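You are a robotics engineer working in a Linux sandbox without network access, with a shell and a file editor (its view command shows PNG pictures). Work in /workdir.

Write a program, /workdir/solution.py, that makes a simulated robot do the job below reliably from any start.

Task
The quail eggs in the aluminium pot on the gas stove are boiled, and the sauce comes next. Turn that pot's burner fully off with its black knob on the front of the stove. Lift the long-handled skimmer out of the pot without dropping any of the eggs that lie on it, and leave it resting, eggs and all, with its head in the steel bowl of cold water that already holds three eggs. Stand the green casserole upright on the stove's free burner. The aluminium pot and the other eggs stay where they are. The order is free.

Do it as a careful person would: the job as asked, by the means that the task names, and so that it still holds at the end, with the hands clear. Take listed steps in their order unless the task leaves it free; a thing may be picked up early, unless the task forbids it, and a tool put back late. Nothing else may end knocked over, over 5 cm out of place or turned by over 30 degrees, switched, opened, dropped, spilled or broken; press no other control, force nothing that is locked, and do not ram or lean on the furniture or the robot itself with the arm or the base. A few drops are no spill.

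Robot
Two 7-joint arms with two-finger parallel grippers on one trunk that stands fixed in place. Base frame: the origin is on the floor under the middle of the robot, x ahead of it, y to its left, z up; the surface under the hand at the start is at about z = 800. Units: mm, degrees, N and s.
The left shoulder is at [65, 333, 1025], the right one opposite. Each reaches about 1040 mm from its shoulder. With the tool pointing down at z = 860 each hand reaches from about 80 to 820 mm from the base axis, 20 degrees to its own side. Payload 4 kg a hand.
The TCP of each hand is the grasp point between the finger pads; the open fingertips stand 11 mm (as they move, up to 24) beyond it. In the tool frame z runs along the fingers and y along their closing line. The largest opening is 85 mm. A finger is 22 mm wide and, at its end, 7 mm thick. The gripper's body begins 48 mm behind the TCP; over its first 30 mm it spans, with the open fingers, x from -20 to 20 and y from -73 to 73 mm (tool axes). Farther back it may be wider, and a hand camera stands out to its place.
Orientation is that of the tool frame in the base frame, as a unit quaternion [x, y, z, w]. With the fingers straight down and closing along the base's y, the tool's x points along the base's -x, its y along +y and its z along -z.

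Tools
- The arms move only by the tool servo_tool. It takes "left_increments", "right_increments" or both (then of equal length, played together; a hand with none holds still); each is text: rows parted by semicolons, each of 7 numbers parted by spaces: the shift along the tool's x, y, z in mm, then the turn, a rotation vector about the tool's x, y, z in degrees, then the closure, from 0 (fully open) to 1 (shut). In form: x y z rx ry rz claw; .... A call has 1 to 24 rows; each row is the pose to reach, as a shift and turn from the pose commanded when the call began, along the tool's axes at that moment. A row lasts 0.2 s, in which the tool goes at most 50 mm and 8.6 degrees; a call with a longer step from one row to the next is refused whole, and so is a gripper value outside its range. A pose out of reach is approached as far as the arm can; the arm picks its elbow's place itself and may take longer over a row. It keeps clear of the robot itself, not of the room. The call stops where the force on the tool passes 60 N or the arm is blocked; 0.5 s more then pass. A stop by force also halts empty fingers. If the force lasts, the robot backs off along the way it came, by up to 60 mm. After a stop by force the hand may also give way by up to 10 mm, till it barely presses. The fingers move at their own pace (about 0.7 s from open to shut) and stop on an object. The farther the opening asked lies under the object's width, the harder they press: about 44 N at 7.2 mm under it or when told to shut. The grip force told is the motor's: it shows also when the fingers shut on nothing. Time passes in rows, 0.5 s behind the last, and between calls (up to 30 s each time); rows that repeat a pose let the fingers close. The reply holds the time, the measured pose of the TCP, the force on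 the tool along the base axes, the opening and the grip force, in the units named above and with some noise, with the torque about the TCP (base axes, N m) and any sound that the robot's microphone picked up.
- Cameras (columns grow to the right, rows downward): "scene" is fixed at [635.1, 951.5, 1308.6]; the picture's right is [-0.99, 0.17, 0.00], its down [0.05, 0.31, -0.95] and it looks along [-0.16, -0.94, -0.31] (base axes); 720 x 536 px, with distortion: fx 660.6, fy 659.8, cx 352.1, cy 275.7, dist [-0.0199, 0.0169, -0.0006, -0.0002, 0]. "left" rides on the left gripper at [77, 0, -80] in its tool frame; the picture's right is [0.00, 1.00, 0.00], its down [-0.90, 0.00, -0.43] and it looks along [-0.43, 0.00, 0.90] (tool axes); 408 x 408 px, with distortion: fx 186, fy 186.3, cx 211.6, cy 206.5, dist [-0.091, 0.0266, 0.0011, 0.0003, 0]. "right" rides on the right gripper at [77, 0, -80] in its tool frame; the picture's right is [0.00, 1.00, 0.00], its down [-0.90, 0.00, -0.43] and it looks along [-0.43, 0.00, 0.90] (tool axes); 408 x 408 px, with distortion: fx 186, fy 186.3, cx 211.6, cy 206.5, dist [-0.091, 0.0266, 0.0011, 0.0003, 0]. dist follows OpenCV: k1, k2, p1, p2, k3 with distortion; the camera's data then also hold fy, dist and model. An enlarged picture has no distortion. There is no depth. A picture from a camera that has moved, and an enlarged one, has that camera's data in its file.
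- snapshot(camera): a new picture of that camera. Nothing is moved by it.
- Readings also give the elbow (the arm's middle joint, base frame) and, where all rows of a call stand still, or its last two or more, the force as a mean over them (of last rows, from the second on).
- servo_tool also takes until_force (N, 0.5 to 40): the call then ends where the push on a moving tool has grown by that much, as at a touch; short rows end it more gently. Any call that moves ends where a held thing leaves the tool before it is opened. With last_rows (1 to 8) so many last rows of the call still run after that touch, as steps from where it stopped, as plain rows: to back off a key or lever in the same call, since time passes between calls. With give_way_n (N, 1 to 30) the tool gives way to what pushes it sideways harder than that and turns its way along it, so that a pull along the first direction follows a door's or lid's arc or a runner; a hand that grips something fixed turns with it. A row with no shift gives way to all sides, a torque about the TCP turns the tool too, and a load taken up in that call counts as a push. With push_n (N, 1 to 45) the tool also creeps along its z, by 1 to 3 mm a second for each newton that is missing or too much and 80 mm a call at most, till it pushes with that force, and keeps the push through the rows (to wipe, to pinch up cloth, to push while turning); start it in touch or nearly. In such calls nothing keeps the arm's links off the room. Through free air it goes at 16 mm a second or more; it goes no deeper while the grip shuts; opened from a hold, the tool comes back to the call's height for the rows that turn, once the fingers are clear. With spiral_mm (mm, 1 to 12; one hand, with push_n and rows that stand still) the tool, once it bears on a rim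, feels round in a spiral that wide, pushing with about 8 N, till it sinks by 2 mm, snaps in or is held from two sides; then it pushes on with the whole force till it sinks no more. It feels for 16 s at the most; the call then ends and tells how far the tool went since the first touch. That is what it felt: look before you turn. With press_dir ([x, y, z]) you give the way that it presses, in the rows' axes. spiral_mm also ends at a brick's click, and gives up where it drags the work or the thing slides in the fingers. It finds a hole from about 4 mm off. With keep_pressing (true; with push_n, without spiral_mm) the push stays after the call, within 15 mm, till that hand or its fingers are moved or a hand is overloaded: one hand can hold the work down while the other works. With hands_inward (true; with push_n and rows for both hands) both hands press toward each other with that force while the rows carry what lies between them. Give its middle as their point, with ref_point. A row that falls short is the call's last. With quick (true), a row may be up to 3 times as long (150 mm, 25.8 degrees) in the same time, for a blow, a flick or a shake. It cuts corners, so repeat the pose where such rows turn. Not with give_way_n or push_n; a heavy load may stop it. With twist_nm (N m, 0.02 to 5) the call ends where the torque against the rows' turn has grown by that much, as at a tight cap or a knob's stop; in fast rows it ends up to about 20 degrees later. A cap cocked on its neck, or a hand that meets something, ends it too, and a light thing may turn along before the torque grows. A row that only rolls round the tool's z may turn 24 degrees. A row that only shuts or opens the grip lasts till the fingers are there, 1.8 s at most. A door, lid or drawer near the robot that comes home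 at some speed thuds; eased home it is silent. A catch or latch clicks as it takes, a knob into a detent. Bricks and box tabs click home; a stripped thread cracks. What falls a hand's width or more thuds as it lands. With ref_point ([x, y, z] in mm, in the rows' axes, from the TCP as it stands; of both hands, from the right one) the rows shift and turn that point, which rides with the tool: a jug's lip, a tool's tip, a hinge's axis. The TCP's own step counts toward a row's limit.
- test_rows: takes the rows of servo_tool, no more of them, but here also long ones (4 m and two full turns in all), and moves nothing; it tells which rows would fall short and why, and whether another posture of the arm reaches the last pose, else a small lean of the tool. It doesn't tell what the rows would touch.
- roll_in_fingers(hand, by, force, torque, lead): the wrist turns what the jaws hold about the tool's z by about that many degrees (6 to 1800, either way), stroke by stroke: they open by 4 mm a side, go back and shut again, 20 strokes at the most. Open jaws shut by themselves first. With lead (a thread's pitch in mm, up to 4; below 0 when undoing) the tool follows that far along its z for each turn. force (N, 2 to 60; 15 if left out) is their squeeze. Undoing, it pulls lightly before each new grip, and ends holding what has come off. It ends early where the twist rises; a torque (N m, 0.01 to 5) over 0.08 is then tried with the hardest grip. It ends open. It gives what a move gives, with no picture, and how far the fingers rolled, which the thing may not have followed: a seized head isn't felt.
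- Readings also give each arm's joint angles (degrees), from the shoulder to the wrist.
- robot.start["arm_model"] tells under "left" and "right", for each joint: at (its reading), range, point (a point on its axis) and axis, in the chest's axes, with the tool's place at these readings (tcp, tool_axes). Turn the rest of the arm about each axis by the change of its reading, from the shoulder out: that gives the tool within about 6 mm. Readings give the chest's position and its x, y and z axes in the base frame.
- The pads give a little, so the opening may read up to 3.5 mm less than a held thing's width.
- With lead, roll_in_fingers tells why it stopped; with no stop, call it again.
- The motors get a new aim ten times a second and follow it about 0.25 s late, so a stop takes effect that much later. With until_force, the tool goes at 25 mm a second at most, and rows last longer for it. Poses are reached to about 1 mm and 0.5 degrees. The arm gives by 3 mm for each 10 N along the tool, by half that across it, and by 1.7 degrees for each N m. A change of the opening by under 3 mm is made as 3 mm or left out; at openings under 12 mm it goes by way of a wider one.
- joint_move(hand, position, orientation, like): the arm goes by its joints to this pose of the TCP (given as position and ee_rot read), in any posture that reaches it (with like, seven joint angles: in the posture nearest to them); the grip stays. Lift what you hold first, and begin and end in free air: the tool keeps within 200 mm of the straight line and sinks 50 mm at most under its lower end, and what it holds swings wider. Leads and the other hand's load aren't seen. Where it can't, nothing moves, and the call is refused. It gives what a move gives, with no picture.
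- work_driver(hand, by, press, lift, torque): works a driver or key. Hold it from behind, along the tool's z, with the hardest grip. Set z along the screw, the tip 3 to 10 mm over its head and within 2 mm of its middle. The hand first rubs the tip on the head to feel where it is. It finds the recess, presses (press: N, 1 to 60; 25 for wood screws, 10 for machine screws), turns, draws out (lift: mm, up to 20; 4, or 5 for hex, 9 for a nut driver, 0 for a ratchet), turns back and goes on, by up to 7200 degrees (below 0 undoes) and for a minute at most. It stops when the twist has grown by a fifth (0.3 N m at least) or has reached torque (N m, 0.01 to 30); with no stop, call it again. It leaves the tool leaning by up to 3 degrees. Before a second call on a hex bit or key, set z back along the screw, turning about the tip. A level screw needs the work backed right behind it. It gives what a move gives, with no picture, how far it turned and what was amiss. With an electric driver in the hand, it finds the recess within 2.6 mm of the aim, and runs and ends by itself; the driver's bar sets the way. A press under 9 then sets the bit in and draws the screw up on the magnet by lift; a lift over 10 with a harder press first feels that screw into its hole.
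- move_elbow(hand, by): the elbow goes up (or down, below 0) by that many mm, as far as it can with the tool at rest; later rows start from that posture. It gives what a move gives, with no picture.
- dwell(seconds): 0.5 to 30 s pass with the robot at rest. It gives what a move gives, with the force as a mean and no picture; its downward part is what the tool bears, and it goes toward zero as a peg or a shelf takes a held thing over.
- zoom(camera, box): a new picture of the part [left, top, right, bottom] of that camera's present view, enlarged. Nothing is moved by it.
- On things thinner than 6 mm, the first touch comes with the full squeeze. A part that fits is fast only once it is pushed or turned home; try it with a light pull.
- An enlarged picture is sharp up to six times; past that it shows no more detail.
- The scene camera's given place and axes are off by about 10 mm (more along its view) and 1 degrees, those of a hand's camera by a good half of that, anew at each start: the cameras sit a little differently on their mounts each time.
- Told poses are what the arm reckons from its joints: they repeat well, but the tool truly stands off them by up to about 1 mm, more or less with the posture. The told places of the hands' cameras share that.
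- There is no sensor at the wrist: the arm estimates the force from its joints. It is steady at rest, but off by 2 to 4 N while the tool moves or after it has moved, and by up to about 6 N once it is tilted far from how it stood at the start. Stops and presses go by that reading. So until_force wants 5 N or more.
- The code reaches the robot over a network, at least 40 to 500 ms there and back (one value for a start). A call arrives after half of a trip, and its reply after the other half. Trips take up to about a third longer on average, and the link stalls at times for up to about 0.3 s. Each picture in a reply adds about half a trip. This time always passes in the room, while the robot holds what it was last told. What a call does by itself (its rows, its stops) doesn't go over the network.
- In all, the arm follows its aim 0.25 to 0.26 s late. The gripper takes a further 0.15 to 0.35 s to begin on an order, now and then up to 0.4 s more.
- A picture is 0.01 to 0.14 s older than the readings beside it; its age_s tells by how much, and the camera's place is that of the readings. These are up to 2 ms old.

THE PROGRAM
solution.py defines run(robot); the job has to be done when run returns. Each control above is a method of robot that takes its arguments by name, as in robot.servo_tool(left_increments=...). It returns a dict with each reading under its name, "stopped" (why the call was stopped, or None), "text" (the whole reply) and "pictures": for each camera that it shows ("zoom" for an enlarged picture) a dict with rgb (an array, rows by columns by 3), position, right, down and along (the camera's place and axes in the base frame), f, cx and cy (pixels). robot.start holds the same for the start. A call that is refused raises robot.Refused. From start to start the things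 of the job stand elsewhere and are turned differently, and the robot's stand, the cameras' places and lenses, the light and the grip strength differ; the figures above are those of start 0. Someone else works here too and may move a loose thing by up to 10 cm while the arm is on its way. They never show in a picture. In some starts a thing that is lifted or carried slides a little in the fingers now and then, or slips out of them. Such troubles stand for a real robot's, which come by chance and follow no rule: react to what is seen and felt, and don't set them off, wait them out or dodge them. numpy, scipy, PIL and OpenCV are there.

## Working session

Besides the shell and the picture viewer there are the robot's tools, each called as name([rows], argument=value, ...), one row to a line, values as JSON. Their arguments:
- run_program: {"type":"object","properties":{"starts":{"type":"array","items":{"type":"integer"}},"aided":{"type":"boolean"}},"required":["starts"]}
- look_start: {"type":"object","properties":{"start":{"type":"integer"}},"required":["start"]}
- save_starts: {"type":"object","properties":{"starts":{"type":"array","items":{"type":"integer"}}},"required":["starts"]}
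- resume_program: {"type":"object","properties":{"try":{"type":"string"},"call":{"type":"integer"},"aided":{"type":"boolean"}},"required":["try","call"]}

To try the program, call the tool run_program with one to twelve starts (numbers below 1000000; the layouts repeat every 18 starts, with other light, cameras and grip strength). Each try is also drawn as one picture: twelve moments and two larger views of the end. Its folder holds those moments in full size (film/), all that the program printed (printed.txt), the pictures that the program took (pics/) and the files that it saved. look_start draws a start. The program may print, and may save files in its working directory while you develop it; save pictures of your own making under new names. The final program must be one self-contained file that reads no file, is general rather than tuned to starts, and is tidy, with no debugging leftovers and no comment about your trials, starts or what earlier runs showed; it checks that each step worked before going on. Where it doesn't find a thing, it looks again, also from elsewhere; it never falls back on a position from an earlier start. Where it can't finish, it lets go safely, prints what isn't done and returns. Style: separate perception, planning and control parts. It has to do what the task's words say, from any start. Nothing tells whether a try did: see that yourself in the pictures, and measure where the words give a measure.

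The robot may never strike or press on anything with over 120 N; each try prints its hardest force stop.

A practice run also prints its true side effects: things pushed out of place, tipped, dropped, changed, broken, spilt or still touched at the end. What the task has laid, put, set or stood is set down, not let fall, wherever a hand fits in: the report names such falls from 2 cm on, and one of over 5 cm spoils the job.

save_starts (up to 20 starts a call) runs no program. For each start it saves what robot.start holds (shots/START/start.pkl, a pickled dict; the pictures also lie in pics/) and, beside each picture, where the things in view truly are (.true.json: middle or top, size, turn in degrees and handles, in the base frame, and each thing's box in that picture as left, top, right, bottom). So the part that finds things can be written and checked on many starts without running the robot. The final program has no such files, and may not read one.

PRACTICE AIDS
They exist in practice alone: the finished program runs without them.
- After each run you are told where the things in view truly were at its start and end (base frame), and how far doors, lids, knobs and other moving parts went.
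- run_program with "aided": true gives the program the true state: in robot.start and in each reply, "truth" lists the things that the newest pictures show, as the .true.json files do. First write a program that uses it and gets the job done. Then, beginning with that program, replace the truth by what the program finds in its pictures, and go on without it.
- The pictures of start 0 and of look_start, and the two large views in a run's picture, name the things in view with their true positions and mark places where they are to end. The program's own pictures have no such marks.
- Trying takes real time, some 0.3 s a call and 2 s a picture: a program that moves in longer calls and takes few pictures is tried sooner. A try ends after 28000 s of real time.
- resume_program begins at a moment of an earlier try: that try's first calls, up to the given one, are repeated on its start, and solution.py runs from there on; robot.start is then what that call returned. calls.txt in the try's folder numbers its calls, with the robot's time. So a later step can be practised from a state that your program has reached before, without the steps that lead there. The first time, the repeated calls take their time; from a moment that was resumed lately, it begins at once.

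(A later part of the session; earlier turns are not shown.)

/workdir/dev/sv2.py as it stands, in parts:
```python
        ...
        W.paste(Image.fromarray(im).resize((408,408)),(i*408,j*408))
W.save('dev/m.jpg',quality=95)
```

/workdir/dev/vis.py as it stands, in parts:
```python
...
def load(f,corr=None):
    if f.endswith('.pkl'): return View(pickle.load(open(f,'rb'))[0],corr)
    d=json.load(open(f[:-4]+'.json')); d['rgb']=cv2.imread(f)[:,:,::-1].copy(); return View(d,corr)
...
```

run_program(starts=[500,501,502,503,504,505,506,507,508,509,510,511])

```text
start 500: the program ran to its end; ended at 203 s after 102 calls; force stops 0; side effects: none; picture: runs/055_start500/film.png
truly, at the start (base frame, mm): left burner knob middle [539.0, 250.0, 851.0], turned to 100.0 degrees (shut 0.0, open 160.0); skimmer middle [735.0, 163.0, 1042.0], turned -121.0 degrees; steel bowl middle [314.0, 266.0, 843.0], turned 138.0 degrees; green casserole middle [332.0, -255.0, 865.0], turned 89.0 degrees; right burner top [765.0, -118.0, 928.0], turned -90.0 degrees; lid middle [510.0, -350.0, 931.0], turned -100.0 degrees; right burner knob middle [539.0, -118.0, 851.0], turned to 0.0 degrees (shut 0.0, open 160.0); single cream carton middle [510.0, -350.0, 866.0], turned -100.0 degrees
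truly, at the end (base frame, mm): left burner knob middle [539.0, 250.0, 851.0], turned to 0.0 degrees (shut 0.0, open 160.0); skimmer middle [331.0, 164.0, 898.0], turned -84.0 degrees; steel bowl middle [314.0, 266.0, 843.0], turned 138.0 degrees; green casserole middle [766.0, -114.0, 993.0], turned -71.0 degrees; right burner knob middle [539.0, -118.0, 851.0], turned to 0.0 degrees (shut 0.0, open 160.0); quail egg middle [337.0, 310.0, 854.0], turned -4.0 degrees; quail egg middle [308.0, 315.0, 855.0], turned 74.0 degrees; quail egg middle [283.0, 304.0, 861.0], turned 84.0 degrees; quail egg middle [346.0, 286.0, 849.0], turned 148.0 degrees; quail egg middle [304.0, 286.0, 849.0], turned -12.0 degrees; lid middle [510.0, -350.0, 931.0], turned -100.0 degrees; quail egg middle [334.0, 259.0, 846.0], turned -124.0 degrees; quail egg middle [279.0, 273.0, 856.0], turned 95.0 degrees; quail egg middle [304.0, 261.0, 846.0], turned 158.0 degrees
truly, parts that move: left burner knob turns from 0 (shut) to 160 (open) degrees: 100 at the start, -0 to 100 on the way, 0 at the end; right burner knob turns from 0 (shut) to 160 (open) degrees: 0 at the start, 0 to 0 on the way, 0 at the end
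Done: turning the burner off.
Done: standing the casserole on the free burner.
Done: laying the skimmer in the bowl.

start 501: the program ran to its end; ended at 225 s after 95 calls; force stops 0; side effects: none; picture: runs/055_start501/film.png
truly, at the start (base frame, mm): left burner knob middle [539.0, 150.0, 851.0], turned to 100.0 degrees (shut 0.0, open 160.0); skimmer middle [735.0, 63.0, 1042.0], turned -121.0 degrees; steel bowl middle [321.0, 250.0, 843.0], turned 10.0 degrees; green casserole middle [365.0, -107.0, 865.0], turned 93.0 degrees; right burner top [765.0, -218.0, 928.0], turned -90.0 degrees; right burner knob middle [539.0, -218.0, 851.0], turned to 0.0 degrees (shut 0.0, open 160.0); lid middle [510.0, -450.0, 931.0], turned -100.0 degrees; single cream carton middle [510.0, -450.0, 866.0], turned -100.0 degrees; burner cap middle [765.0, -218.0, 908.0], turned -90.0 degrees; pan support middle [772.0, -228.0, 910.0], turned -54.0 degrees; gas stove middle [736.0, -40.0, 855.0], turned -90.0 degrees
truly, at the end (base frame, mm): left burner knob middle [539.0, 150.0, 851.0], turned to 0.0 degrees (shut 0.0, open 160.0); skimmer middle [330.0, 163.0, 892.0], turned -86.0 degrees; steel bowl middle [321.0, 250.0, 843.0], turned 10.0 degrees; green casserole middle [767.0, -223.0, 993.0], turned -109.0 degrees; quail egg middle [346.0, 311.0, 859.0], turned -6.0 degrees; quail egg middle [317.0, 317.0, 858.0], turned 74.0 degrees; quail egg middle [355.0, 287.0, 854.0], turned 140.0 degrees; quail egg middle [291.0, 307.0, 860.0], turned 80.0 degrees; quail egg middle [313.0, 289.0, 849.0], turned -16.0 degrees; right burner knob middle [539.0, -218.0, 851.0], turned to 0.0 degrees (shut 0.0, open 160.0); quail egg middle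 [342.0, 261.0, 848.0], turned -126.0 degrees; quail egg middle [287.0, 276.0, 853.0], turned 92.0 degrees; quail egg middle [312.0, 264.0, 844.0], turned 155.0 degrees
truly, parts that move: left burner knob turns from 0 (shut) to 160 (open) degrees: 100 at the start, -0 to 100 on the way, 0 at the end; right burner knob turns from 0 (shut) to 160 (open) degrees: 0 at the start, 0 to 0 on the way, 0 at the end; top counter unit drawer slides from 0 (shut) to 475 (open) mm: 0 at the start, 0 to 0 on the way, 0 at the end; second counter unit drawer slides from 0 (shut) to 475 (open) mm: 0 at the start, 0 to 0 on the way, 0 at the end
Done: turning the burner off.
Done: standing the casserole on the free burner.
Done: laying the skimmer in the bowl.

start 502: the program ran to its end; ended at 192 s after 95 calls; force stops 0; side effects: none; picture: runs/055_start502/film.png
truly, at the start (base frame, mm): left burner knob middle [539.0, 200.0, 851.0], turned to 100.0 degrees (shut 0.0, open 160.0); skimmer middle [735.0, 113.0, 1042.0], turned -121.0 degrees; steel bowl middle [315.0, 22.0, 843.0], turned 55.0 degrees; green casserole middle [299.0, -312.0, 865.0], turned 92.0 degrees; right burner top [765.0, -168.0, 928.0], turned -90.0 degrees; right burner knob middle [539.0, -168.0, 851.0], turned to 0.0 degrees (shut 0.0, open 160.0); lid middle [510.0, -400.0, 931.0], turned -100.0 degrees; single cream carton middle [510.0, -400.0, 866.0], turned -100.0 degrees
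truly, at the end (base frame, mm): left burner knob middle [539.0, 200.0, 851.0], turned to 0.0 degrees (shut 0.0, open 160.0); skimmer middle [322.0, -80.0, 897.0], turned -87.0 degrees; steel bowl middle [315.0, 22.0, 843.0], turned 55.0 degrees; green casserole middle [766.0, -171.0, 993.0], turned -90.0 degrees; lid middle [510.0, -400.0, 931.0], turned -100.0 degrees; single cream carton middle [510.0, -400.0, 866.0], turned -100.0 degrees; right burner knob middle [539.0, -168.0, 851.0], turned to 0.0 degrees (shut 0.0, open 160.0)
truly, parts that move: left burner knob turns from 0 (shut) to 160 (open) degrees: 100 at the start, -0 to 100 on the way, 0 at the end; right burner knob turns from 0 (shut) to 160 (open) degrees: 0 at the start, 0 to 0 on the way, 0 at the end
Done: turning the burner off.
Done: standing the casserole on the free burner.
Done: laying the skimmer in the bowl.

start 503: the program ran to its end; ended at 190 s after 95 calls; force stops 0; side effects: none; picture: runs/055_start503/film.png
truly, at the start (base frame, mm): left burner knob middle [539.0, 150.0, 851.0], turned to 100.0 degrees (shut 0.0, open 160.0); skimmer middle [735.0, 63.0, 1042.0], turned -121.0 degrees; steel bowl middle [358.0, 129.0, 843.0], turned 178.0 degrees; green casserole middle [340.0, -206.0, 865.0], turned -70.0 degrees; right burner top [765.0, -218.0, 928.0], turned -90.0 degrees; right burner knob middle [539.0, -218.0, 851.0], turned to 0.0 degrees (shut 0.0, open 160.0); lid middle [510.0, -450.0, 931.0], turned -100.0 degrees; burner cap middle [765.0, -218.0, 908.0], turned -90.0 degrees; single cream carton middle [510.0, -450.0, 866.0], turned -100.0 degrees; pan support middle [772.0, -228.0, 910.0], turned -54.0 degrees; gas stove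 middle [736.0, -40.0, 855.0], turned -90.0 degrees
truly, at the end (base frame, mm): left burner knob middle [539.0, 150.0, 851.0], turned to 0.0 degrees (shut 0.0, open 160.0); skimmer middle [367.0, 39.0, 892.0], turned -89.0 degrees; steel bowl middle [358.0, 129.0, 843.0], turned 178.0 degrees; green casserole middle [769.0, -217.0, 993.0], turned 91.0 degrees; right burner knob middle [539.0, -218.0, 851.0], turned to 0.0 degrees (shut 0.0, open 160.0); lid middle [510.0, -450.0, 931.0], turned -100.0 degrees; single cream carton middle [510.0, -450.0, 866.0], turned -100.0 degrees
truly, parts that move: left burner knob turns from 0 (shut) to 160 (open) degrees: 100 at the start, -0 to 100 on the way, 0 at the end; right burner knob turns from 0 (shut) to 160 (open) degrees: 0 at the start, 0 to 0 on the way, 0 at the end; top counter unit drawer slides from 0 (shut) to 475 (open) mm: 0 at the start, 0 to 0 on the way, 0 at the end; second counter unit drawer slides from 0 (shut) to 475 (open) mm: 0 at the start, 0 to 0 on the way, 0 at the end
Done: turning the burner off.
Done: standing the casserole on the free burner.
Done: laying the skimmer in the bowl.

start 504: the program ran to its end; ended at 206 s after 101 calls; force stops 0; side effects: none; picture: runs/055_start504/film.png
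truly, at the start (base frame, mm): left burner knob middle [539.0, 200.0, 851.0], turned to 100.0 degrees (shut 0.0, open 160.0); skimmer middle [735.0, 113.0, 1042.0], turned -121.0 degrees; steel bowl middle [412.0, 269.0, 843.0], turned -97.0 degrees; green casserole middle [352.0, -67.0, 865.0], turned -110.0 degrees; right burner top [765.0, -168.0, 928.0], turned -90.0 degrees; right burner knob middle [539.0, -168.0, 851.0], turned to 0.0 degrees (shut 0.0, open 160.0); lid middle [510.0, -400.0, 931.0], turned -100.0 degrees; single cream carton middle [510.0, -400.0, 866.0], turned -100.0 degrees
truly, at the end (base frame, mm): left burner knob middle [539.0, 200.0, 851.0], turned to 0.0 degrees (shut 0.0, open 160.0); skimmer middle [400.0, 167.0, 897.0], turned -90.0 degrees; steel bowl middle [405.0, 270.0, 843.0], turned -97.0 degrees; green casserole middle [768.0, -172.0, 993.0], turned 90.0 degrees; quail egg middle [401.0, 320.0, 855.0], turned 74.0 degrees; quail egg middle [429.0, 311.0, 858.0], turned -8.0 degrees; quail egg middle [374.0, 311.0, 857.0], turned 79.0 degrees; right burner knob middle [539.0, -168.0, 851.0], turned to 0.0 degrees (shut 0.0, open 160.0); quail egg middle [435.0, 286.0, 853.0], turned 140.0 degrees; quail egg middle [399.0, 291.0, 847.0], turned 1.0 degrees; quail egg middle [366.0, 281.0, 852.0], turned 82.0 degrees; quail egg middle [420.0, 261.0, 848.0], turned -129.0 degrees; quail egg middle [391.0, 266.0, 844.0], turned 150.0 degrees; lid middle [510.0, -400.0, 931.0], turned -100.0 degrees
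truly, parts that move: left burner knob turns from 0 (shut) to 160 (open) degrees: 100 at the start, -0 to 100 on the way, 0 at the end; right burner knob turns from 0 (shut) to 160 (open) degrees: 0 at the start, 0 to 0 on the way, 0 at the end; top counter unit drawer slides from 0 (shut) to 475 (open) mm: 0 at the start, 0 to 0 on the way, 0 at the end
Done: turning the burner off.
Done: standing the casserole on the free burner.
Done: laying the skimmer in the bowl.

start 505: the program ran to its end; ended at 205 s after 95 calls; force stops 0; side effects: none; picture: runs/055_start505/film.png
truly, at the start (base frame, mm): left burner knob middle [539.0, 200.0, 851.0], turned to 100.0 degrees (shut 0.0, open 160.0); skimmer middle [735.0, 113.0, 1042.0], turned -121.0 degrees; steel bowl middle [327.0, 101.0, 843.0], turned -144.0 degrees; green casserole middle [370.0, -228.0, 865.0], turned 0.0 degrees; right burner top [765.0, -168.0, 928.0], turned -90.0 degrees; lid middle [510.0, -400.0, 931.0], turned -100.0 degrees; right burner knob middle [539.0, -168.0, 851.0], turned to 0.0 degrees (shut 0.0, open 160.0); single cream carton middle [510.0, -400.0, 866.0], turned -100.0 degrees; quail egg middle [758.0, 222.0, 981.0], turned 59.0 degrees; aluminium pot middle [765.0, 200.0, 984.0], turned -90.0 degrees; quail egg middle [772.0, 196.0, 975.0], turned 122.0 degrees; quail egg middle [777.0, 248.0, 985.0], turned 59.0 degrees; quail egg middle [787.0, 221.0, 975.0], turned -60.0 degrees; quail egg middle [795.0, 177.0, 979.0], turned -162.0 degrees; burner cap middle [765.0, -168.0, 908.0], turned -90.0 degrees; pan support middle [772.0, -178.0, 910.0], turned -54.0 degrees
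truly, at the end (base frame, mm): left burner knob middle [539.0, 200.0, 851.0], turned to 0.0 degrees (shut 0.0, open 160.0); skimmer middle [337.0, 9.0, 895.0], turned -73.0 degrees; steel bowl middle [327.0, 101.0, 843.0], turned -144.0 degrees; green casserole middle [767.0, -168.0, 993.0], turned 120.0 degrees; lid middle [510.0, -400.0, 931.0], turned -100.0 degrees; right burner knob middle [539.0, -168.0, 851.0], turned to 0.0 degrees (shut 0.0, open 160.0); single cream carton middle [510.0, -400.0, 866.0], turned -100.0 degrees
truly, parts that move: left burner knob turns from 0 (shut) to 160 (open) degrees: 100 at the start, -0 to 100 on the way, 0 at the end; right burner knob turns from 0 (shut) to 160 (open) degrees: 0 at the start, 0 to 0 on the way, 0 at the end
Done: turning the burner off.
Done: standing the casserole on the free burner.
Done: laying the skimmer in the bowl.

start 506: the program ran to its end; ended at 212 s after 95 calls; force stops 0; side effects: none; picture: runs/055_start506/film.png
truly, at the start (base frame, mm): left burner knob middle [589.0, 150.0, 851.0], turned to 100.0 degrees (shut 0.0, open 160.0); skimmer middle [785.0, 63.0, 1042.0], turned -121.0 degrees; steel bowl middle [403.0, 271.0, 843.0], turned -93.0 degrees; green casserole middle [382.0, -185.0, 865.0], turned -3.0 degrees; right burner top [815.0, -218.0, 928.0], turned -90.0 degrees; right burner knob middle [589.0, -218.0, 851.0], turned to 0.0 degrees (shut 0.0, open 160.0); lid middle [560.0, -450.0, 931.0], turned -100.0 degrees; single cream carton middle [560.0, -450.0, 866.0], turned -100.0 degrees
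truly, at the end (base frame, mm): left burner knob middle [589.0, 150.0, 851.0], turned to 0.0 degrees (shut 0.0, open 160.0); skimmer middle [402.0, 168.0, 897.0], turned -90.0 degrees; steel bowl middle [403.0, 271.0, 843.0], turned -93.0 degrees; green casserole middle [816.0, -217.0, 993.0], turned -96.0 degrees; quail egg middle [401.0, 321.0, 855.0], turned 72.0 degrees; quail egg middle [429.0, 312.0, 858.0], turned -10.0 degrees; quail egg middle [374.0, 312.0, 858.0], turned 76.0 degrees; quail egg middle [436.0, 288.0, 853.0], turned 138.0 degrees; quail egg middle [394.0, 292.0, 848.0], turned -20.0 degrees; quail egg middle [367.0, 282.0, 852.0], turned 87.0 degrees; quail egg middle [421.0, 263.0, 848.0], turned -128.0 degrees; quail egg middle [392.0, 267.0, 844.0], turned 151.0 degrees; right burner knob middle [589.0, -218.0, 851.0], turned to 0.0 degrees (shut 0.0, open 160.0)
truly, parts that move: left burner knob turns from 0 (shut) to 160 (open) degrees: 100 at the start, -0 to 100 on the way, 0 at the end; right burner knob turns from 0 (shut) to 160 (open) degrees: 0 at the start, 0 to 0 on the way, 0 at the end; top counter unit drawer slides from 0 (shut) to 475 (open) mm: 0 at the start, 0 to 0 on the way, 0 at the end; second counter unit drawer slides from 0 (shut) to 475 (open) mm: 0 at the start, 0 to 0 on the way, 0 at the end
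Done: turning the burner off.
Done: standing the casserole on the free burner.
Done: laying the skimmer in the bowl.

start 507: the program ran to its end; ended at 209 s after 94 calls; force stops 0; side effects: none; picture: runs/055_start507/film.png
truly, at the start (base frame, mm): left burner knob middle [539.0, 250.0, 851.0], turned to 100.0 degrees (shut 0.0, open 160.0); skimmer middle [735.0, 163.0, 1042.0], turned -121.0 degrees; steel bowl middle [374.0, 371.0, 843.0], turned 180.0 degrees; green casserole middle [339.0, -126.0, 865.0], turned -83.0 degrees; right burner top [765.0, -118.0, 928.0], turned -90.0 degrees; right burner knob middle [539.0, -118.0, 851.0], turned to 0.0 degrees (shut 0.0, open 160.0); lid middle [510.0, -350.0, 931.0], turned -100.0 degrees; single cream carton middle [510.0, -350.0, 866.0], turned -100.0 degrees
truly, at the end (base frame, mm): left burner knob middle [539.0, 250.0, 851.0], turned to 0.0 degrees (shut 0.0, open 160.0); skimmer middle [379.0, 282.0, 893.0], turned -84.0 degrees; steel bowl middle [374.0, 371.0, 843.0], turned 180.0 degrees; green casserole middle [766.0, -124.0, 993.0], turned 91.0 degrees; quail egg middle [392.0, 428.0, 851.0], turned -2.0 degrees; quail egg middle [363.0, 433.0, 849.0], turned 78.0 degrees; quail egg middle [401.0, 404.0, 847.0], turned 148.0 degrees; quail egg middle [337.0, 423.0, 852.0], turned 82.0 degrees; quail egg middle [359.0, 404.0, 842.0], turned -13.0 degrees; quail egg middle [389.0, 377.0, 842.0], turned -122.0 degrees; quail egg middle [333.0, 391.0, 846.0], turned 93.0 degrees; quail egg middle [359.0, 378.0, 839.0], turned 156.0 degrees; right burner knob middle [539.0, -118.0, 851.0], turned to 0.0 degrees (shut 0.0, open 160.0)
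truly, parts that move: left burner knob turns from 0 (shut) to 160 (open) degrees: 100 at the start, -0 to 100 on the way, 0 at the end; right burner knob turns from 0 (shut) to 160 (open) degrees: 0 at the start, 0 to 0 on the way, 0 at the end; top counter unit drawer slides from 0 (shut) to 475 (open) mm: 0 at the start, 0 to 0 on the way, 0 at the end; second counter unit drawer slides from 0 (shut) to 475 (open) mm: 0 at the start, 0 to 0 on the way, 0 at the end
Done: turning the burner off.
Done: standing the casserole on the free burner.
Done: laying the skimmer in the bowl.

start 508: the program ran to its end; ended at 219 s after 101 calls; force stops 0; side effects: none; picture: runs/055_start508/film.png
truly, at the start (base frame, mm): left burner knob middle [539.0, 200.0, 851.0], turned to 100.0 degrees (shut 0.0, open 160.0); skimmer middle [735.0, 113.0, 1042.0], turned -121.0 degrees; steel bowl middle [406.0, 215.0, 843.0], turned -5.0 degrees; green casserole middle [380.0, -220.0, 865.0], turned -90.0 degrees; right burner top [765.0, -168.0, 928.0], turned -90.0 degrees; right burner knob middle [539.0, -168.0, 851.0], turned to 0.0 degrees (shut 0.0, open 160.0); lid middle [510.0, -400.0, 931.0], turned -100.0 degrees; single cream carton middle [510.0, -400.0, 866.0], turned -100.0 degrees; burner cap middle [765.0, -168.0, 908.0], turned -90.0 degrees; pan support middle [772.0, -178.0, 910.0], turned -54.0 degrees; gas stove middle [736.0, 10.0, 855.0], turned -90.0 degrees
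truly, at the end (base frame, mm): left burner knob middle [539.0, 200.0, 851.0], turned to 0.0 degrees (shut 0.0, open 160.0); skimmer middle [398.0, 111.0, 897.0], turned -90.0 degrees; steel bowl middle [395.0, 214.0, 843.0], turned -5.0 degrees; green casserole middle [764.0, -170.0, 993.0], turned 120.0 degrees; right burner knob middle [539.0, -168.0, 851.0], turned to 0.0 degrees (shut 0.0, open 160.0); quail egg middle [394.0, 265.0, 859.0], turned 73.0 degrees; quail egg middle [368.0, 257.0, 863.0], turned 71.0 degrees; quail egg middle [423.0, 256.0, 858.0], turned -8.0 degrees; lid middle [510.0, -400.0, 931.0], turned -100.0 degrees; quail egg middle [429.0, 232.0, 853.0], turned 140.0 degrees; quail egg middle [392.0, 235.0, 850.0], turned -17.0 degrees; quail egg middle [360.0, 226.0, 857.0], turned 87.0 degrees; quail egg middle [413.0, 206.0, 849.0], turned -129.0 degrees; quail egg middle [384.0, 211.0, 847.0], turned 149.0 degrees; single cream carton middle [510.0, -400.0, 866.0], turned -100.0 degrees
truly, parts that move: left burner knob turns from 0 (shut) to 160 (open) degrees: 100 at the start, -0 to 100 on the way, 0 at the end; right burner knob turns from 0 (shut) to 160 (open) degrees: 0 at the start, 0 to 0 on the way, 0 at the end
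Done: turning the burner off.
Done: standing the casserole on the free burner.
Done: laying the skimmer in the bowl.

start 509: the program ran to its end; ended at 206 s after 94 calls; force stops 0; side effects: none; picture: runs/055_start509/film.png
truly, at the start (base frame, mm): left burner knob middle [589.0, 200.0, 851.0], turned to 100.0 degrees (shut 0.0, open 160.0); skimmer middle [785.0, 113.0, 1042.0], turned -121.0 degrees; steel bowl middle [408.0, 340.0, 843.0], turned -115.0 degrees; green casserole middle [372.0, -154.0, 865.0], turned -80.0 degrees; right burner top [815.0, -168.0, 928.0], turned -90.0 degrees; right burner knob middle [589.0, -168.0, 851.0], turned to 0.0 degrees (shut 0.0, open 160.0)
truly, at the end (base frame, mm): left burner knob middle [589.0, 200.0, 851.0], turned to 0.0 degrees (shut 0.0, open 160.0); skimmer middle [404.0, 236.0, 897.0], turned -92.0 degrees; steel bowl middle [408.0, 340.0, 843.0], turned -115.0 degrees; green casserole middle [819.0, -170.0, 993.0], turned 90.0 degrees; quail egg middle [378.0, 381.0, 861.0], turned 75.0 degrees; quail egg middle [405.0, 389.0, 856.0], turned 67.0 degrees; quail egg middle [432.0, 379.0, 856.0], turned -12.0 degrees; quail egg middle [438.0, 355.0, 851.0], turned 137.0 degrees; quail egg middle [397.0, 361.0, 849.0], turned -21.0 degrees; quail egg middle [370.0, 350.0, 855.0], turned 87.0 degrees; quail egg middle [423.0, 329.0, 847.0], turned -132.0 degrees; quail egg middle [394.0, 335.0, 845.0], turned 151.0 degrees; right burner knob middle [589.0, -168.0, 851.0], turned to 0.0 degrees (shut 0.0, open 160.0)
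truly, parts that move: left burner knob turns from 0 (shut) to 160 (open) degrees: 100 at the start, -0 to 100 on the way, 0 at the end; right burner knob turns from 0 (shut) to 160 (open) degrees: 0 at the start, 0 to 0 on the way, 0 at the end
Done: turning the burner off.
Done: standing the casserole on the free burner.
Done: laying the skimmer in the bowl.

start 510: the program ran to its end; ended at 550 s after 239 calls; force stops 0; side effects: none; picture: runs/055_start510/film.png
truly, at the start (base frame, mm): left burner knob middle [539.0, 200.0, 851.0], turned to 100.0 degrees (shut 0.0, open 160.0); skimmer middle [735.0, 113.0, 1042.0], turned -121.0 degrees; steel bowl middle [368.0, 172.0, 843.0], turned -122.0 degrees; green casserole middle [328.0, -230.0, 865.0], turned 0.0 degrees; right burner top [765.0, -168.0, 928.0], turned -90.0 degrees; quail egg middle [758.0, 222.0, 981.0], turned 59.0 degrees; aluminium pot middle [765.0, 200.0, 984.0], turned -90.0 degrees; right burner knob middle [539.0, -168.0, 851.0], turned to 0.0 degrees (shut 0.0, open 160.0); lid middle [510.0, -400.0, 931.0], turned -100.0 degrees; quail egg middle [777.0, 247.0, 985.0], turned 59.0 degrees; quail egg middle [772.0, 196.0, 975.0], turned 122.0 degrees; quail egg middle [787.0, 220.0, 975.0], turned -60.0 degrees; quail egg middle [795.0, 177.0, 979.0], turned -162.0 degrees; pan support middle [765.0, 187.0, 910.0], turned -90.0 degrees; quail egg middle [810.0, 240.0, 980.0], turned 39.0 degrees
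truly, at the end (base frame, mm): left burner knob middle [539.0, 200.0, 851.0], turned to 0.0 degrees (shut 0.0, open 160.0); skimmer middle [406.0, 88.0, 894.0], turned -56.0 degrees; steel bowl middle [368.0, 172.0, 843.0], turned -122.0 degrees; green casserole middle [340.0, -228.0, 865.0], turned -10.0 degrees; right burner top [765.0, -168.0, 928.0], turned -90.0 degrees; right burner knob middle [539.0, -168.0, 851.0], turned to 0.0 degrees (shut 0.0, open 160.0); burner cap middle [765.0, -168.0, 908.0], turned -90.0 degrees; pan support middle [772.0, -178.0, 910.0], turned -54.0 degrees; lid middle [510.0, -400.0, 931.0], turned -100.0 degrees; gas stove middle [736.0, 10.0, 855.0], turned -90.0 degrees; quail egg middle [358.0, 228.0, 855.0], turned 25.0 degrees; single cream carton middle [510.0, -400.0, 866.0], turned -100.0 degrees; quail egg middle [374.0, 208.0, 849.0], turned -168.0 degrees; quail egg middle [331.0, 218.0, 847.0], turned 111.0 degrees
truly, parts that move: left burner knob turns from 0 (shut) to 160 (open) degrees: 100 at the start, 0 to 100 on the way, 0 at the end; right burner knob turns from 0 (shut) to 160 (open) degrees: 0 at the start, 0 to 0 on the way, 0 at the end
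Done: turning the burner off.
Letting go and backing off: the casserole has slid in the fingers.
Letting go and backing off: the casserole has slid in the fingers.
Letting go and backing off: the casserole has slid in the fingers.
Letting go and backing off: the casserole has slid in the fingers.
Letting go and backing off: the casserole has slid in the fingers.
Not done: standing the casserole on the free burner (the casserole has slid in the fingers).
Done: laying the skimmer in the bowl.

start 511: the program ran to its end; ended at 191 s after 95 calls; force stops 0; side effects: none; picture: runs/055_start511/film.png
truly, at the start (base frame, mm): left burner knob middle [539.0, 200.0, 851.0], turned to 100.0 degrees (shut 0.0, open 160.0); skimmer middle [735.0, 113.0, 1042.0], turned -121.0 degrees; steel bowl middle [348.0, 197.0, 843.0], turned 123.0 degrees; green casserole middle [318.0, -358.0, 865.0], turned -81.0 degrees; right burner top [765.0, -168.0, 928.0], turned -90.0 degrees; right burner knob middle [539.0, -168.0, 851.0], turned to 0.0 degrees (shut 0.0, open 160.0); lid middle [510.0, -400.0, 931.0], turned -100.0 degrees
truly, at the end (base frame, mm): left burner knob middle [539.0, 200.0, 851.0], turned to 0.0 degrees (shut 0.0, open 160.0); skimmer middle [356.0, 93.0, 897.0], turned -87.0 degrees; steel bowl middle [348.0, 197.0, 843.0], turned 123.0 degrees; green casserole middle [769.0, -170.0, 993.0], turned 80.0 degrees; right burner knob middle [539.0, -168.0, 851.0], turned to 0.0 degrees (shut 0.0, open 160.0); lid middle [510.0, -400.0, 931.0], turned -100.0 degrees; quail egg middle [372.0, 239.0, 855.0], turned -5.0 degrees; quail egg middle [343.0, 245.0, 855.0], turned 76.0 degrees; quail egg middle [318.0, 236.0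, 860.0], turned 78.0 degrees; quail egg middle [380.0, 214.0, 851.0], turned 145.0 degrees; quail egg middle [338.0, 216.0, 849.0], turned -17.0 degrees; single cream carton middle [510.0, -400.0, 866.0], turned -100.0 degrees; quail egg middle [312.0, 205.0, 855.0], turned 91.0 degrees; quail egg middle [366.0, 188.0, 847.0], turned -126.0 degrees
truly, parts that move: left burner knob turns from 0 (shut) to 160 (open) degrees: 100 at the start, -0 to 100 on the way, 0 at the end; right burner knob turns from 0 (shut) to 160 (open) degrees: 0 at the start, 0 to 0 on the way, 0 at the end
Done: turning the burner off.
Done: standing the casserole on the free burner.
Done: laying the skimmer in the bowl.
```

```bash
cd /workdir && ls runs/055_start510 runs/055_start510/pics | head -80; cut -c1-220 runs/055_start510/calls.txt | sed -n 20,130p; cat dev/spy.py; cat dev/b.sh
```

```text
runs/055_start510:
calls.txt
film
film.png
pics
printed.txt
solution.py

runs/055_start510/pics:
000_left.json
000_left.png
000_right.json
000_right.png
000_scene.json
000_scene.png
007_right.json
007_right.png
009_right.json
009_right.png
012_right.json
012_right.png
014_right.json
014_right.png
018_zoom.json
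018_zoom.png
022_right.json
022_right.png
037_right.json
037_right.png
044_right.json
044_right.png
050_right.json
050_right.png
056_right.json
056_right.png
058_right.json
058_right.png
062_right.json
062_right.png
088_right.json
088_right.png
093_right.json
093_right.png
098_right.json
098_right.png
100_right.json
100_right.png
104_right.json
104_right.png
128_right.json
128_right.png
132_right.json
132_right.png
137_right.json
137_right.png
140_right.json
140_right.png
144_right.json
144_right.png
168_right.json
168_right.png
172_right.json
172_right.png
176_right.json
176_right.png
180_right.json
180_right.png
183_right.json
183_right.png
207_right.json
207_right.png
211_right.json
211_right.png
215_right.json
215_right.png
219_right.json
219_right.png
222_right.json
222_right.png
242_left.json
20 35.1 s servo_tool
21 36.6 s servo_tool
22 38.0 s servo_tool
23 39.0 s servo_tool
24 39.9 s servo_tool
25 42.0 s servo_tool
26 44.0 s servo_tool
27 46.3 s servo_tool
28 48.6 s joint_move
29 50.3 s servo_tool
30 50.4 s snapshot
31 51.4 s servo_tool
32 53.0 s servo_tool
33 58.0 s joint_move
34 59.0 s servo_tool
35 59.8 s servo_tool
36 60.0 s snapshot
37 67.1 s test_rows
38 72.6 s servo_tool
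39 74.6 s servo_tool
40 74.8 s snapshot
41 81.0 s servo_tool
42 83.4 s servo_tool
43 87.3 s servo_tool
44 87.4 s snapshot
45 90.5 s servo_tool
46 90.7 s snapshot
47 97.0 s servo_tool
48 100.3 s servo_tool
49 100.4 s snapshot
50 101.5 s servo_tool
51 102.3 s servo_tool
52 103.2 s joint_move
53 104.0 s servo_tool
54 109.6 s servo_tool
55 115.1 s servo_tool
56 117.7 s servo_tool
57 120.9 s servo_tool
58 122.9 s servo_tool
59 124.2 s servo_tool
60 125.4 s servo_tool
61 127.5 s servo_tool
62 129.5 s servo_tool
63 135.7 s joint_move
64 137.1 s servo_tool
65 138.0 s servo_tool
66 138.8 s servo_tool
67 139.9 s joint_move
68 140.8 s servo_tool
69 141.6 s servo_tool
70 141.7 s snapshot
71 149.7 s test_rows
72 155.1 s servo_tool
73 157.4 s servo_tool
74 157.5 s snapshot
75 163.9 s servo_tool
76 165.7 s servo_tool
77 168.8 s servo_tool
78 168.9 s snapshot
79 172.1 s servo_tool
80 172.2 s snapshot
81 177.9 s servo_tool
82 181.8 s servo_tool
83 181.9 s snapshot
84 182.8 s servo_tool
85 183.7 s servo_tool
86 184.5 s joint_move
87 185.4 s servo_tool
88 191.0 s servo_tool
89 196.7 s servo_tool
90 199.5 s servo_tool
91 202.6 s servo_tool
92 203.9 s servo_tool
93 205.1 s servo_tool
94 206.4 s servo_tool
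95 208.5 s servo_tool
96 211.3 s servo_tool
97 217.7 s joint_move
98 219.1 s servo_tool
99 220.0 s servo_tool
100 220.8 s servo_tool
101 221.9 s joint_move
102 222.7 s servo_tool
103 223.6 s servo_tool
104 223.7 s snapshot
105 231.4 s test_rows
106 234.1 s servo_tool
107 234.2 s snapshot
108 240.4 s servo_tool
109 242.8 s servo_tool
110 246.6 s servo_tool
111 246.8 s snapshot
112 252.5 s servo_tool
113 256.4 s servo_tool
114 256.5 s snapshot
115 262.3 s servo_tool
116 265.6 s servo_tool
117 265.7 s snapshot
118 266.6 s servo_tool
119 267.5 s servo_tool
120 268.4 s joint_move
121 269.3 s servo_tool
122 274.8 s servo_tool
123 280.3 s servo_tool
124 286.6 s servo_tool
125 288.8 s servo_tool
126 292.0 s servo_tool
127 293.2 s servo_tool
128 294.5 s servo_tool
129 295.7 s servo_tool
130 297.9 s servo_tool


# ======================= dev only =======================
import sys, pickle, time, traceback
Pose.tilt=property(lambda s: np.degrees(np.arccos(np.clip(s.R[2,2],-1,1))))
_log=None; _n=[0]
def P(*a):
    print(*a,file=_log); _log.flush()
def _s(x):
    if isinstance(x,Pose): return 'P(%s y%.0f t%.0f)'%(np.round(x.p,1).tolist(),x.yaw,x.tilt)
    if isinstance(x,np.ndarray): return str(np.round(x,1).tolist())
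    if isinstance(x,float): return '%.1f'%x
    if isinstance(x,list): return str(x[:6])
    return str(x)
class Spy:
    def __init__(s,r): s.r=r; s.start=r.start; s.Refused=r.Refused; s.T={}; s.see(r.start,'start',{})
    def see(s,r,name,kw):
        h='left' if 'left_increments' in kw or kw.get('hand')=='left' else 'right'
        if name in('snapshot','zoom'):
            pic=r['pictures']['zoom' if name=='zoom' else kw['camera']]
            pickle.dump((pic,r.get('truth')),open('p%03d.pkl'%_n[0],'wb')); cv2.imwrite('p%03d.jpg'%_n[0],pic['rgb'][:,:,::-1]); P(_n[0],name,kw)
        elif name=='test_rows': P(_n[0],name,r['text'][:130])
        else: P(_n[0],name[:5],h[0],'t',r.get('t'),r[h+'_position'],'F',r[h+'_force'],'w',r[h+'_gripper_width'],round(r[h+'_grasp_force']),'J',[round(j) for j in r[h+'_joint angles']],kw.get('until_force',''),'STOP '+r['stopped'] if r['stopped'] else '')
        for t in r.get('truth',[]):
            if t['name'] in('skimmer','steel bowl','green casserole','single cream carton','aluminium pot','left burner knob','right burner'):
                o=s.T.get(t['name']); s.T[t['name']]=t
                key=lambda t:[t.get(k) for k in('centre','top','yaw','tilt','now') if k in t]
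                if not o or key(o)!=key(t): P('      #',t['name'],key(t))
        extra=[l for l in r['text'].split('\n') if not l.startswith(('left_','right_','chest','t:','truth','stopped','left joints','right joints'))]
        if extra and name in('servo_tool','joint_move'): P('      TEXT',extra)
    def __getattr__(s,name):
        def f(**kw):
            try: r=getattr(s.r,name)(**kw)
            except s.Refused as e: P('REFUSED',name,e); raise
            _n[0]+=1; s.see(r,name,kw); return r
        return f
_sup=[]
def _wrap(name):
    g=globals()[name]
    def f(*a,**k):
        _sup.clear(); t=time.process_time(); r=g(*a,**k); P('   >',name,_s(r),sorted(_sup,reverse=True)[:3],'%.1fs'%(time.process_time()-t)); return r
    globals()[name]=f
_fit=fit
def fit(*a,**k):
    f=_fit(*a,**k); _sup.append(round(float(f.support),2)); return f
for _k in 'find_burner survey_stove find_casserole find_bowl confirm_bowl find_carton flame_area find_skimmer_in_pot refind_skimmer find_head find_laid_skimmer egg_area wall_swing room_for_knob rim_sides handle_bearing'.split(): _wrap(_k)
_T=Trouble.__init__
def _ti(s,*a): _T(s,*a); P('!! TROUBLE',*a)
Trouble.__init__=_ti
_run=run
def run(robot):
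    global _log
    _log=open('dbg.txt','w'); _run(Spy(robot))
cd /workdir; if [ "$1" = final ]; then cat src/*.py > solution.py; else cat src/*.py dev/spy.py $1 > solution.py; fi; python -c "import runpy; runpy.run_path('solution.py')" && wc -l solution.py
```

View /workdir/runs/055_start510/film.png

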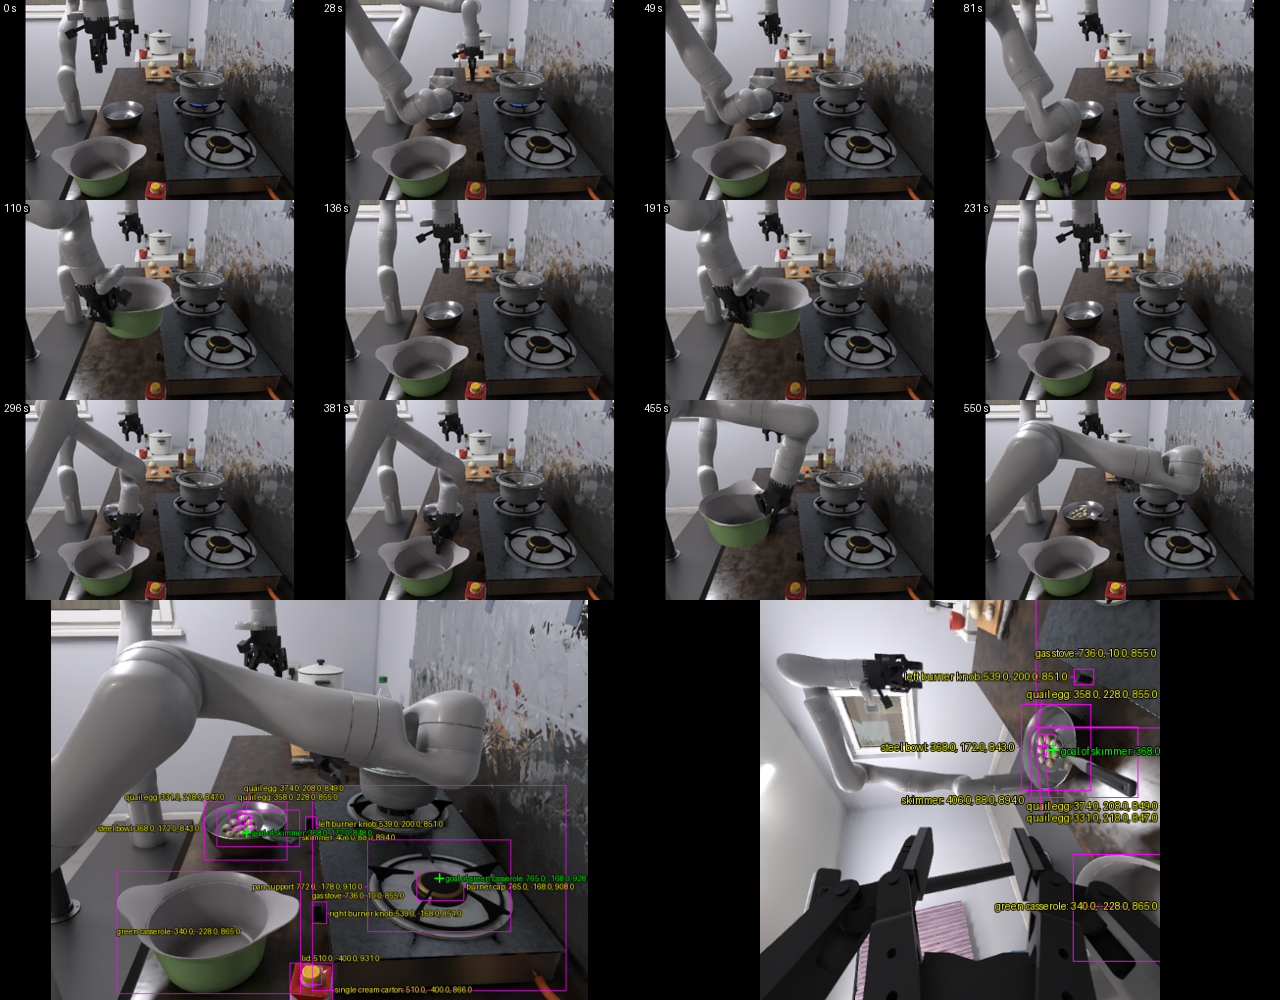

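```bash
cd /workdir && cat > dev/sw.py <<'EOF'
import sys,json,glob,runpy,numpy as np,cv2
S=runpy.run_path('solution.py'); 
d=sys.argv[1]; ims=[]
for n in sys.argv[2:]:
    j=json.load(open(f'{d}/pics/{n}_right.json')); rgb=cv2.imread(f'{d}/pics/{n}_right.png')[:,:,::-1]
    j['rgb']=rgb
    v=S['View'](j,np.zeros(6),7)
    s=S['wall_swing'](v)
    red, green, blue = np.moveaxis(cv2.GaussianBlur(v.rgb, (0, 0), 1) + 20, -1, 0)
    g = green / np.maximum(red, blue)
    wall = g > 0.35 + 0.65 * np.percentile(g, 99.5)
    print(n,round(s,1),np.percentile(g,99.5).round(2),wall.sum())
    im=rgb[:,:,::-1].copy(); cs,_=cv2.findContours(wall.astype(np.uint8),cv2.RETR_LIST,cv2.CHAIN_APPROX_NONE); cv2.drawContours(im,cs,-1,(0,0,255),1)
    cv2.putText(im,f'{n} {s:.1f}',(5,20),0,0.7,(0,255,255),2); ims.append(im)
while len(ims)%3: ims.append(ims[0]*0)
cv2.imwrite('dev/m.jpg',np.vstack([np.hstack(ims[i:i+3]) for i in range(0,len(ims),3)]))
EOF
python3 dev/sw.py runs/055_start510 056 058 062 098 100 104 137 140 144
```

```text
056 2.9 1.06 943
058 2.9 1.04 930
062 19.0 1.19 3298
098 2.6 1.12 1479
100 2.3 1.13 1387
104 18.6 1.19 3924
137 2.6 1.19 2335
140 2.0 1.14 2064
144 18.8 1.19 4537
```

View /workdir/dev/m.jpg

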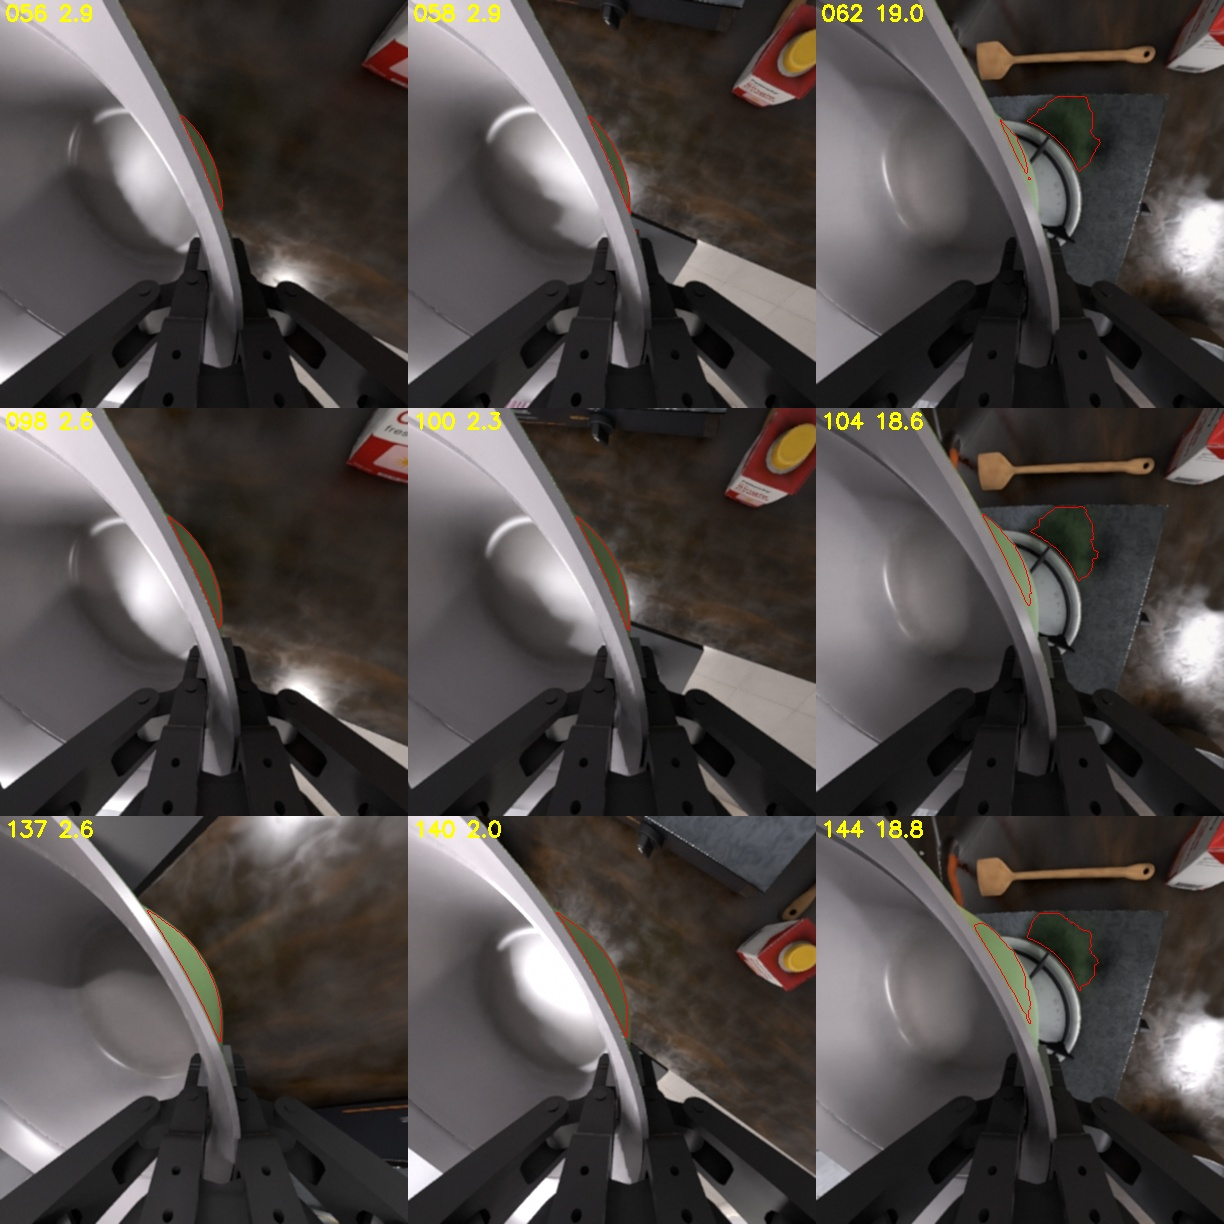

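```bash
cd /workdir && ls runs | awk -F_ '$1>=42' | tr '\n' ' '; echo; ls dev | tr '\n' ' '; echo; grep -H "wall_swing" runs/04[4-9]*/dbg.txt runs/05*/dbg.txt | awk '{print $1,$4}' | awk '{a[$1]=a[$1]" "$2} END{for(k in a) print k,a[k]}' | sort; cat runs/055_start510/pics/056_right.json
```

```text
042_start400 042_start401 042_start402 042_start403 042_start404 042_start405 042_start406 042_start407 042_start408 042_start409 042_start410 042_start411 043_start148813 043_start290444 043_start412 043_start413 043_start414 043_start415 043_start416 043_start417 043_start512007 043_start73001 043_start777778 043_start999983 044_start148813 045_start148813 046_start148813 047_start512007 048_start412 049_start412 050_start512007 051_start65 052_start148813 053_start148813 053_start271828 053_start412 053_start512007 053_start68 054_start148813 054_start41 055_start500 055_start501 055_start502 055_start503 055_start504 055_start505 055_start506 055_start507 055_start508 055_start509 055_start510 055_start511 
b.sh ba1.py ba2.py ba3.py ba4.py cal1.py cal2.py chk.py corr0_right.npy e1.py e2.py e3.py e4.py e5.py e6.py e7.py e8.py ea.pkl ea.py endview.py ev.py faultA.py faultAB.py faultB.py faultC.py faultD.py final_v1.py final_v2.py final_v3.py final_v4.py final_v5.py g.py geo.py hands.jpg hd.py kin.py lib0.py list.py m.jpg m2.jpg mont.py mounts.pkl pg.sh probe_eggs.py probe_eggs2.py probe_grip.py probe_grip.tpl probe_knob.py probe_pot.py probe_pot2.py probe_pot3.py probe_rel.py probe_rel.tpl probe_slip.py probe_slip.tpl probe_under.py probe_under.tpl ps.sh pv.py re2.py re213.py relview.py route.py route2.py scenes0.jpg scenes1.jpg slide.py spy.py sv.py sv2.py sw.py t1.py t10.py t11.py t12.py t2.py t3.py t4.py t5.py t6.py t7.py t8.py t9.py t9b.py tab.py uview.py vis.py 
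runs/050_start512007/dbg.txt:  0.1 0.1 2.9 6.8 4.7 7.4 0.1 0.7 3.5 6.5 5.7 8.1 1.7 2.0 4.4 7.5 6.2 8.4 0.4 1.0 3.8 7.4 5.6 8.4
runs/051_start65/dbg.txt:  -2.3 -2.3 -2.3 -2.3 -2.3 -2.3 -2.6 -2.6 -2.0 -2.0 -2.6 -2.6
runs/052_start148813/dbg.txt:  3.5 5.9 3.5 5.6 3.2 5.3 3.5 5.6 4.1 5.6 7.4 6.6
runs/053_start148813/dbg.txt:  3.2 3.2 4.7
runs/053_start271828/dbg.txt:  0.4 0.4 0.1
runs/053_start412/dbg.txt:  1.7 1.3 1.3
runs/053_start512007/dbg.txt:  -0.5 -0.5 -0.8
runs/053_start68/dbg.txt:  -3.8 -4.2 -3.4
runs/054_start148813/dbg.txt:  3.2 3.2 3.5 4.7
runs/054_start41/dbg.txt:  0.1 -0.2 0.4 0.1 0.1 0.4
{"position": [437.3, -336.2, 1018.6], "right": [0.2457, -0.9008, -0.358], "down": [-0.8274, -0.3874, 0.4066], "along": [-0.505, 0.1962, -0.8406], "f": 186.0, "cx": 211.6, "cy": 206.5, "fy": 186.3, "dist": [-0.091, 0.0266, 0.0011, 0.0003, 0], "model": "radial", "age_s": 0.053}
```

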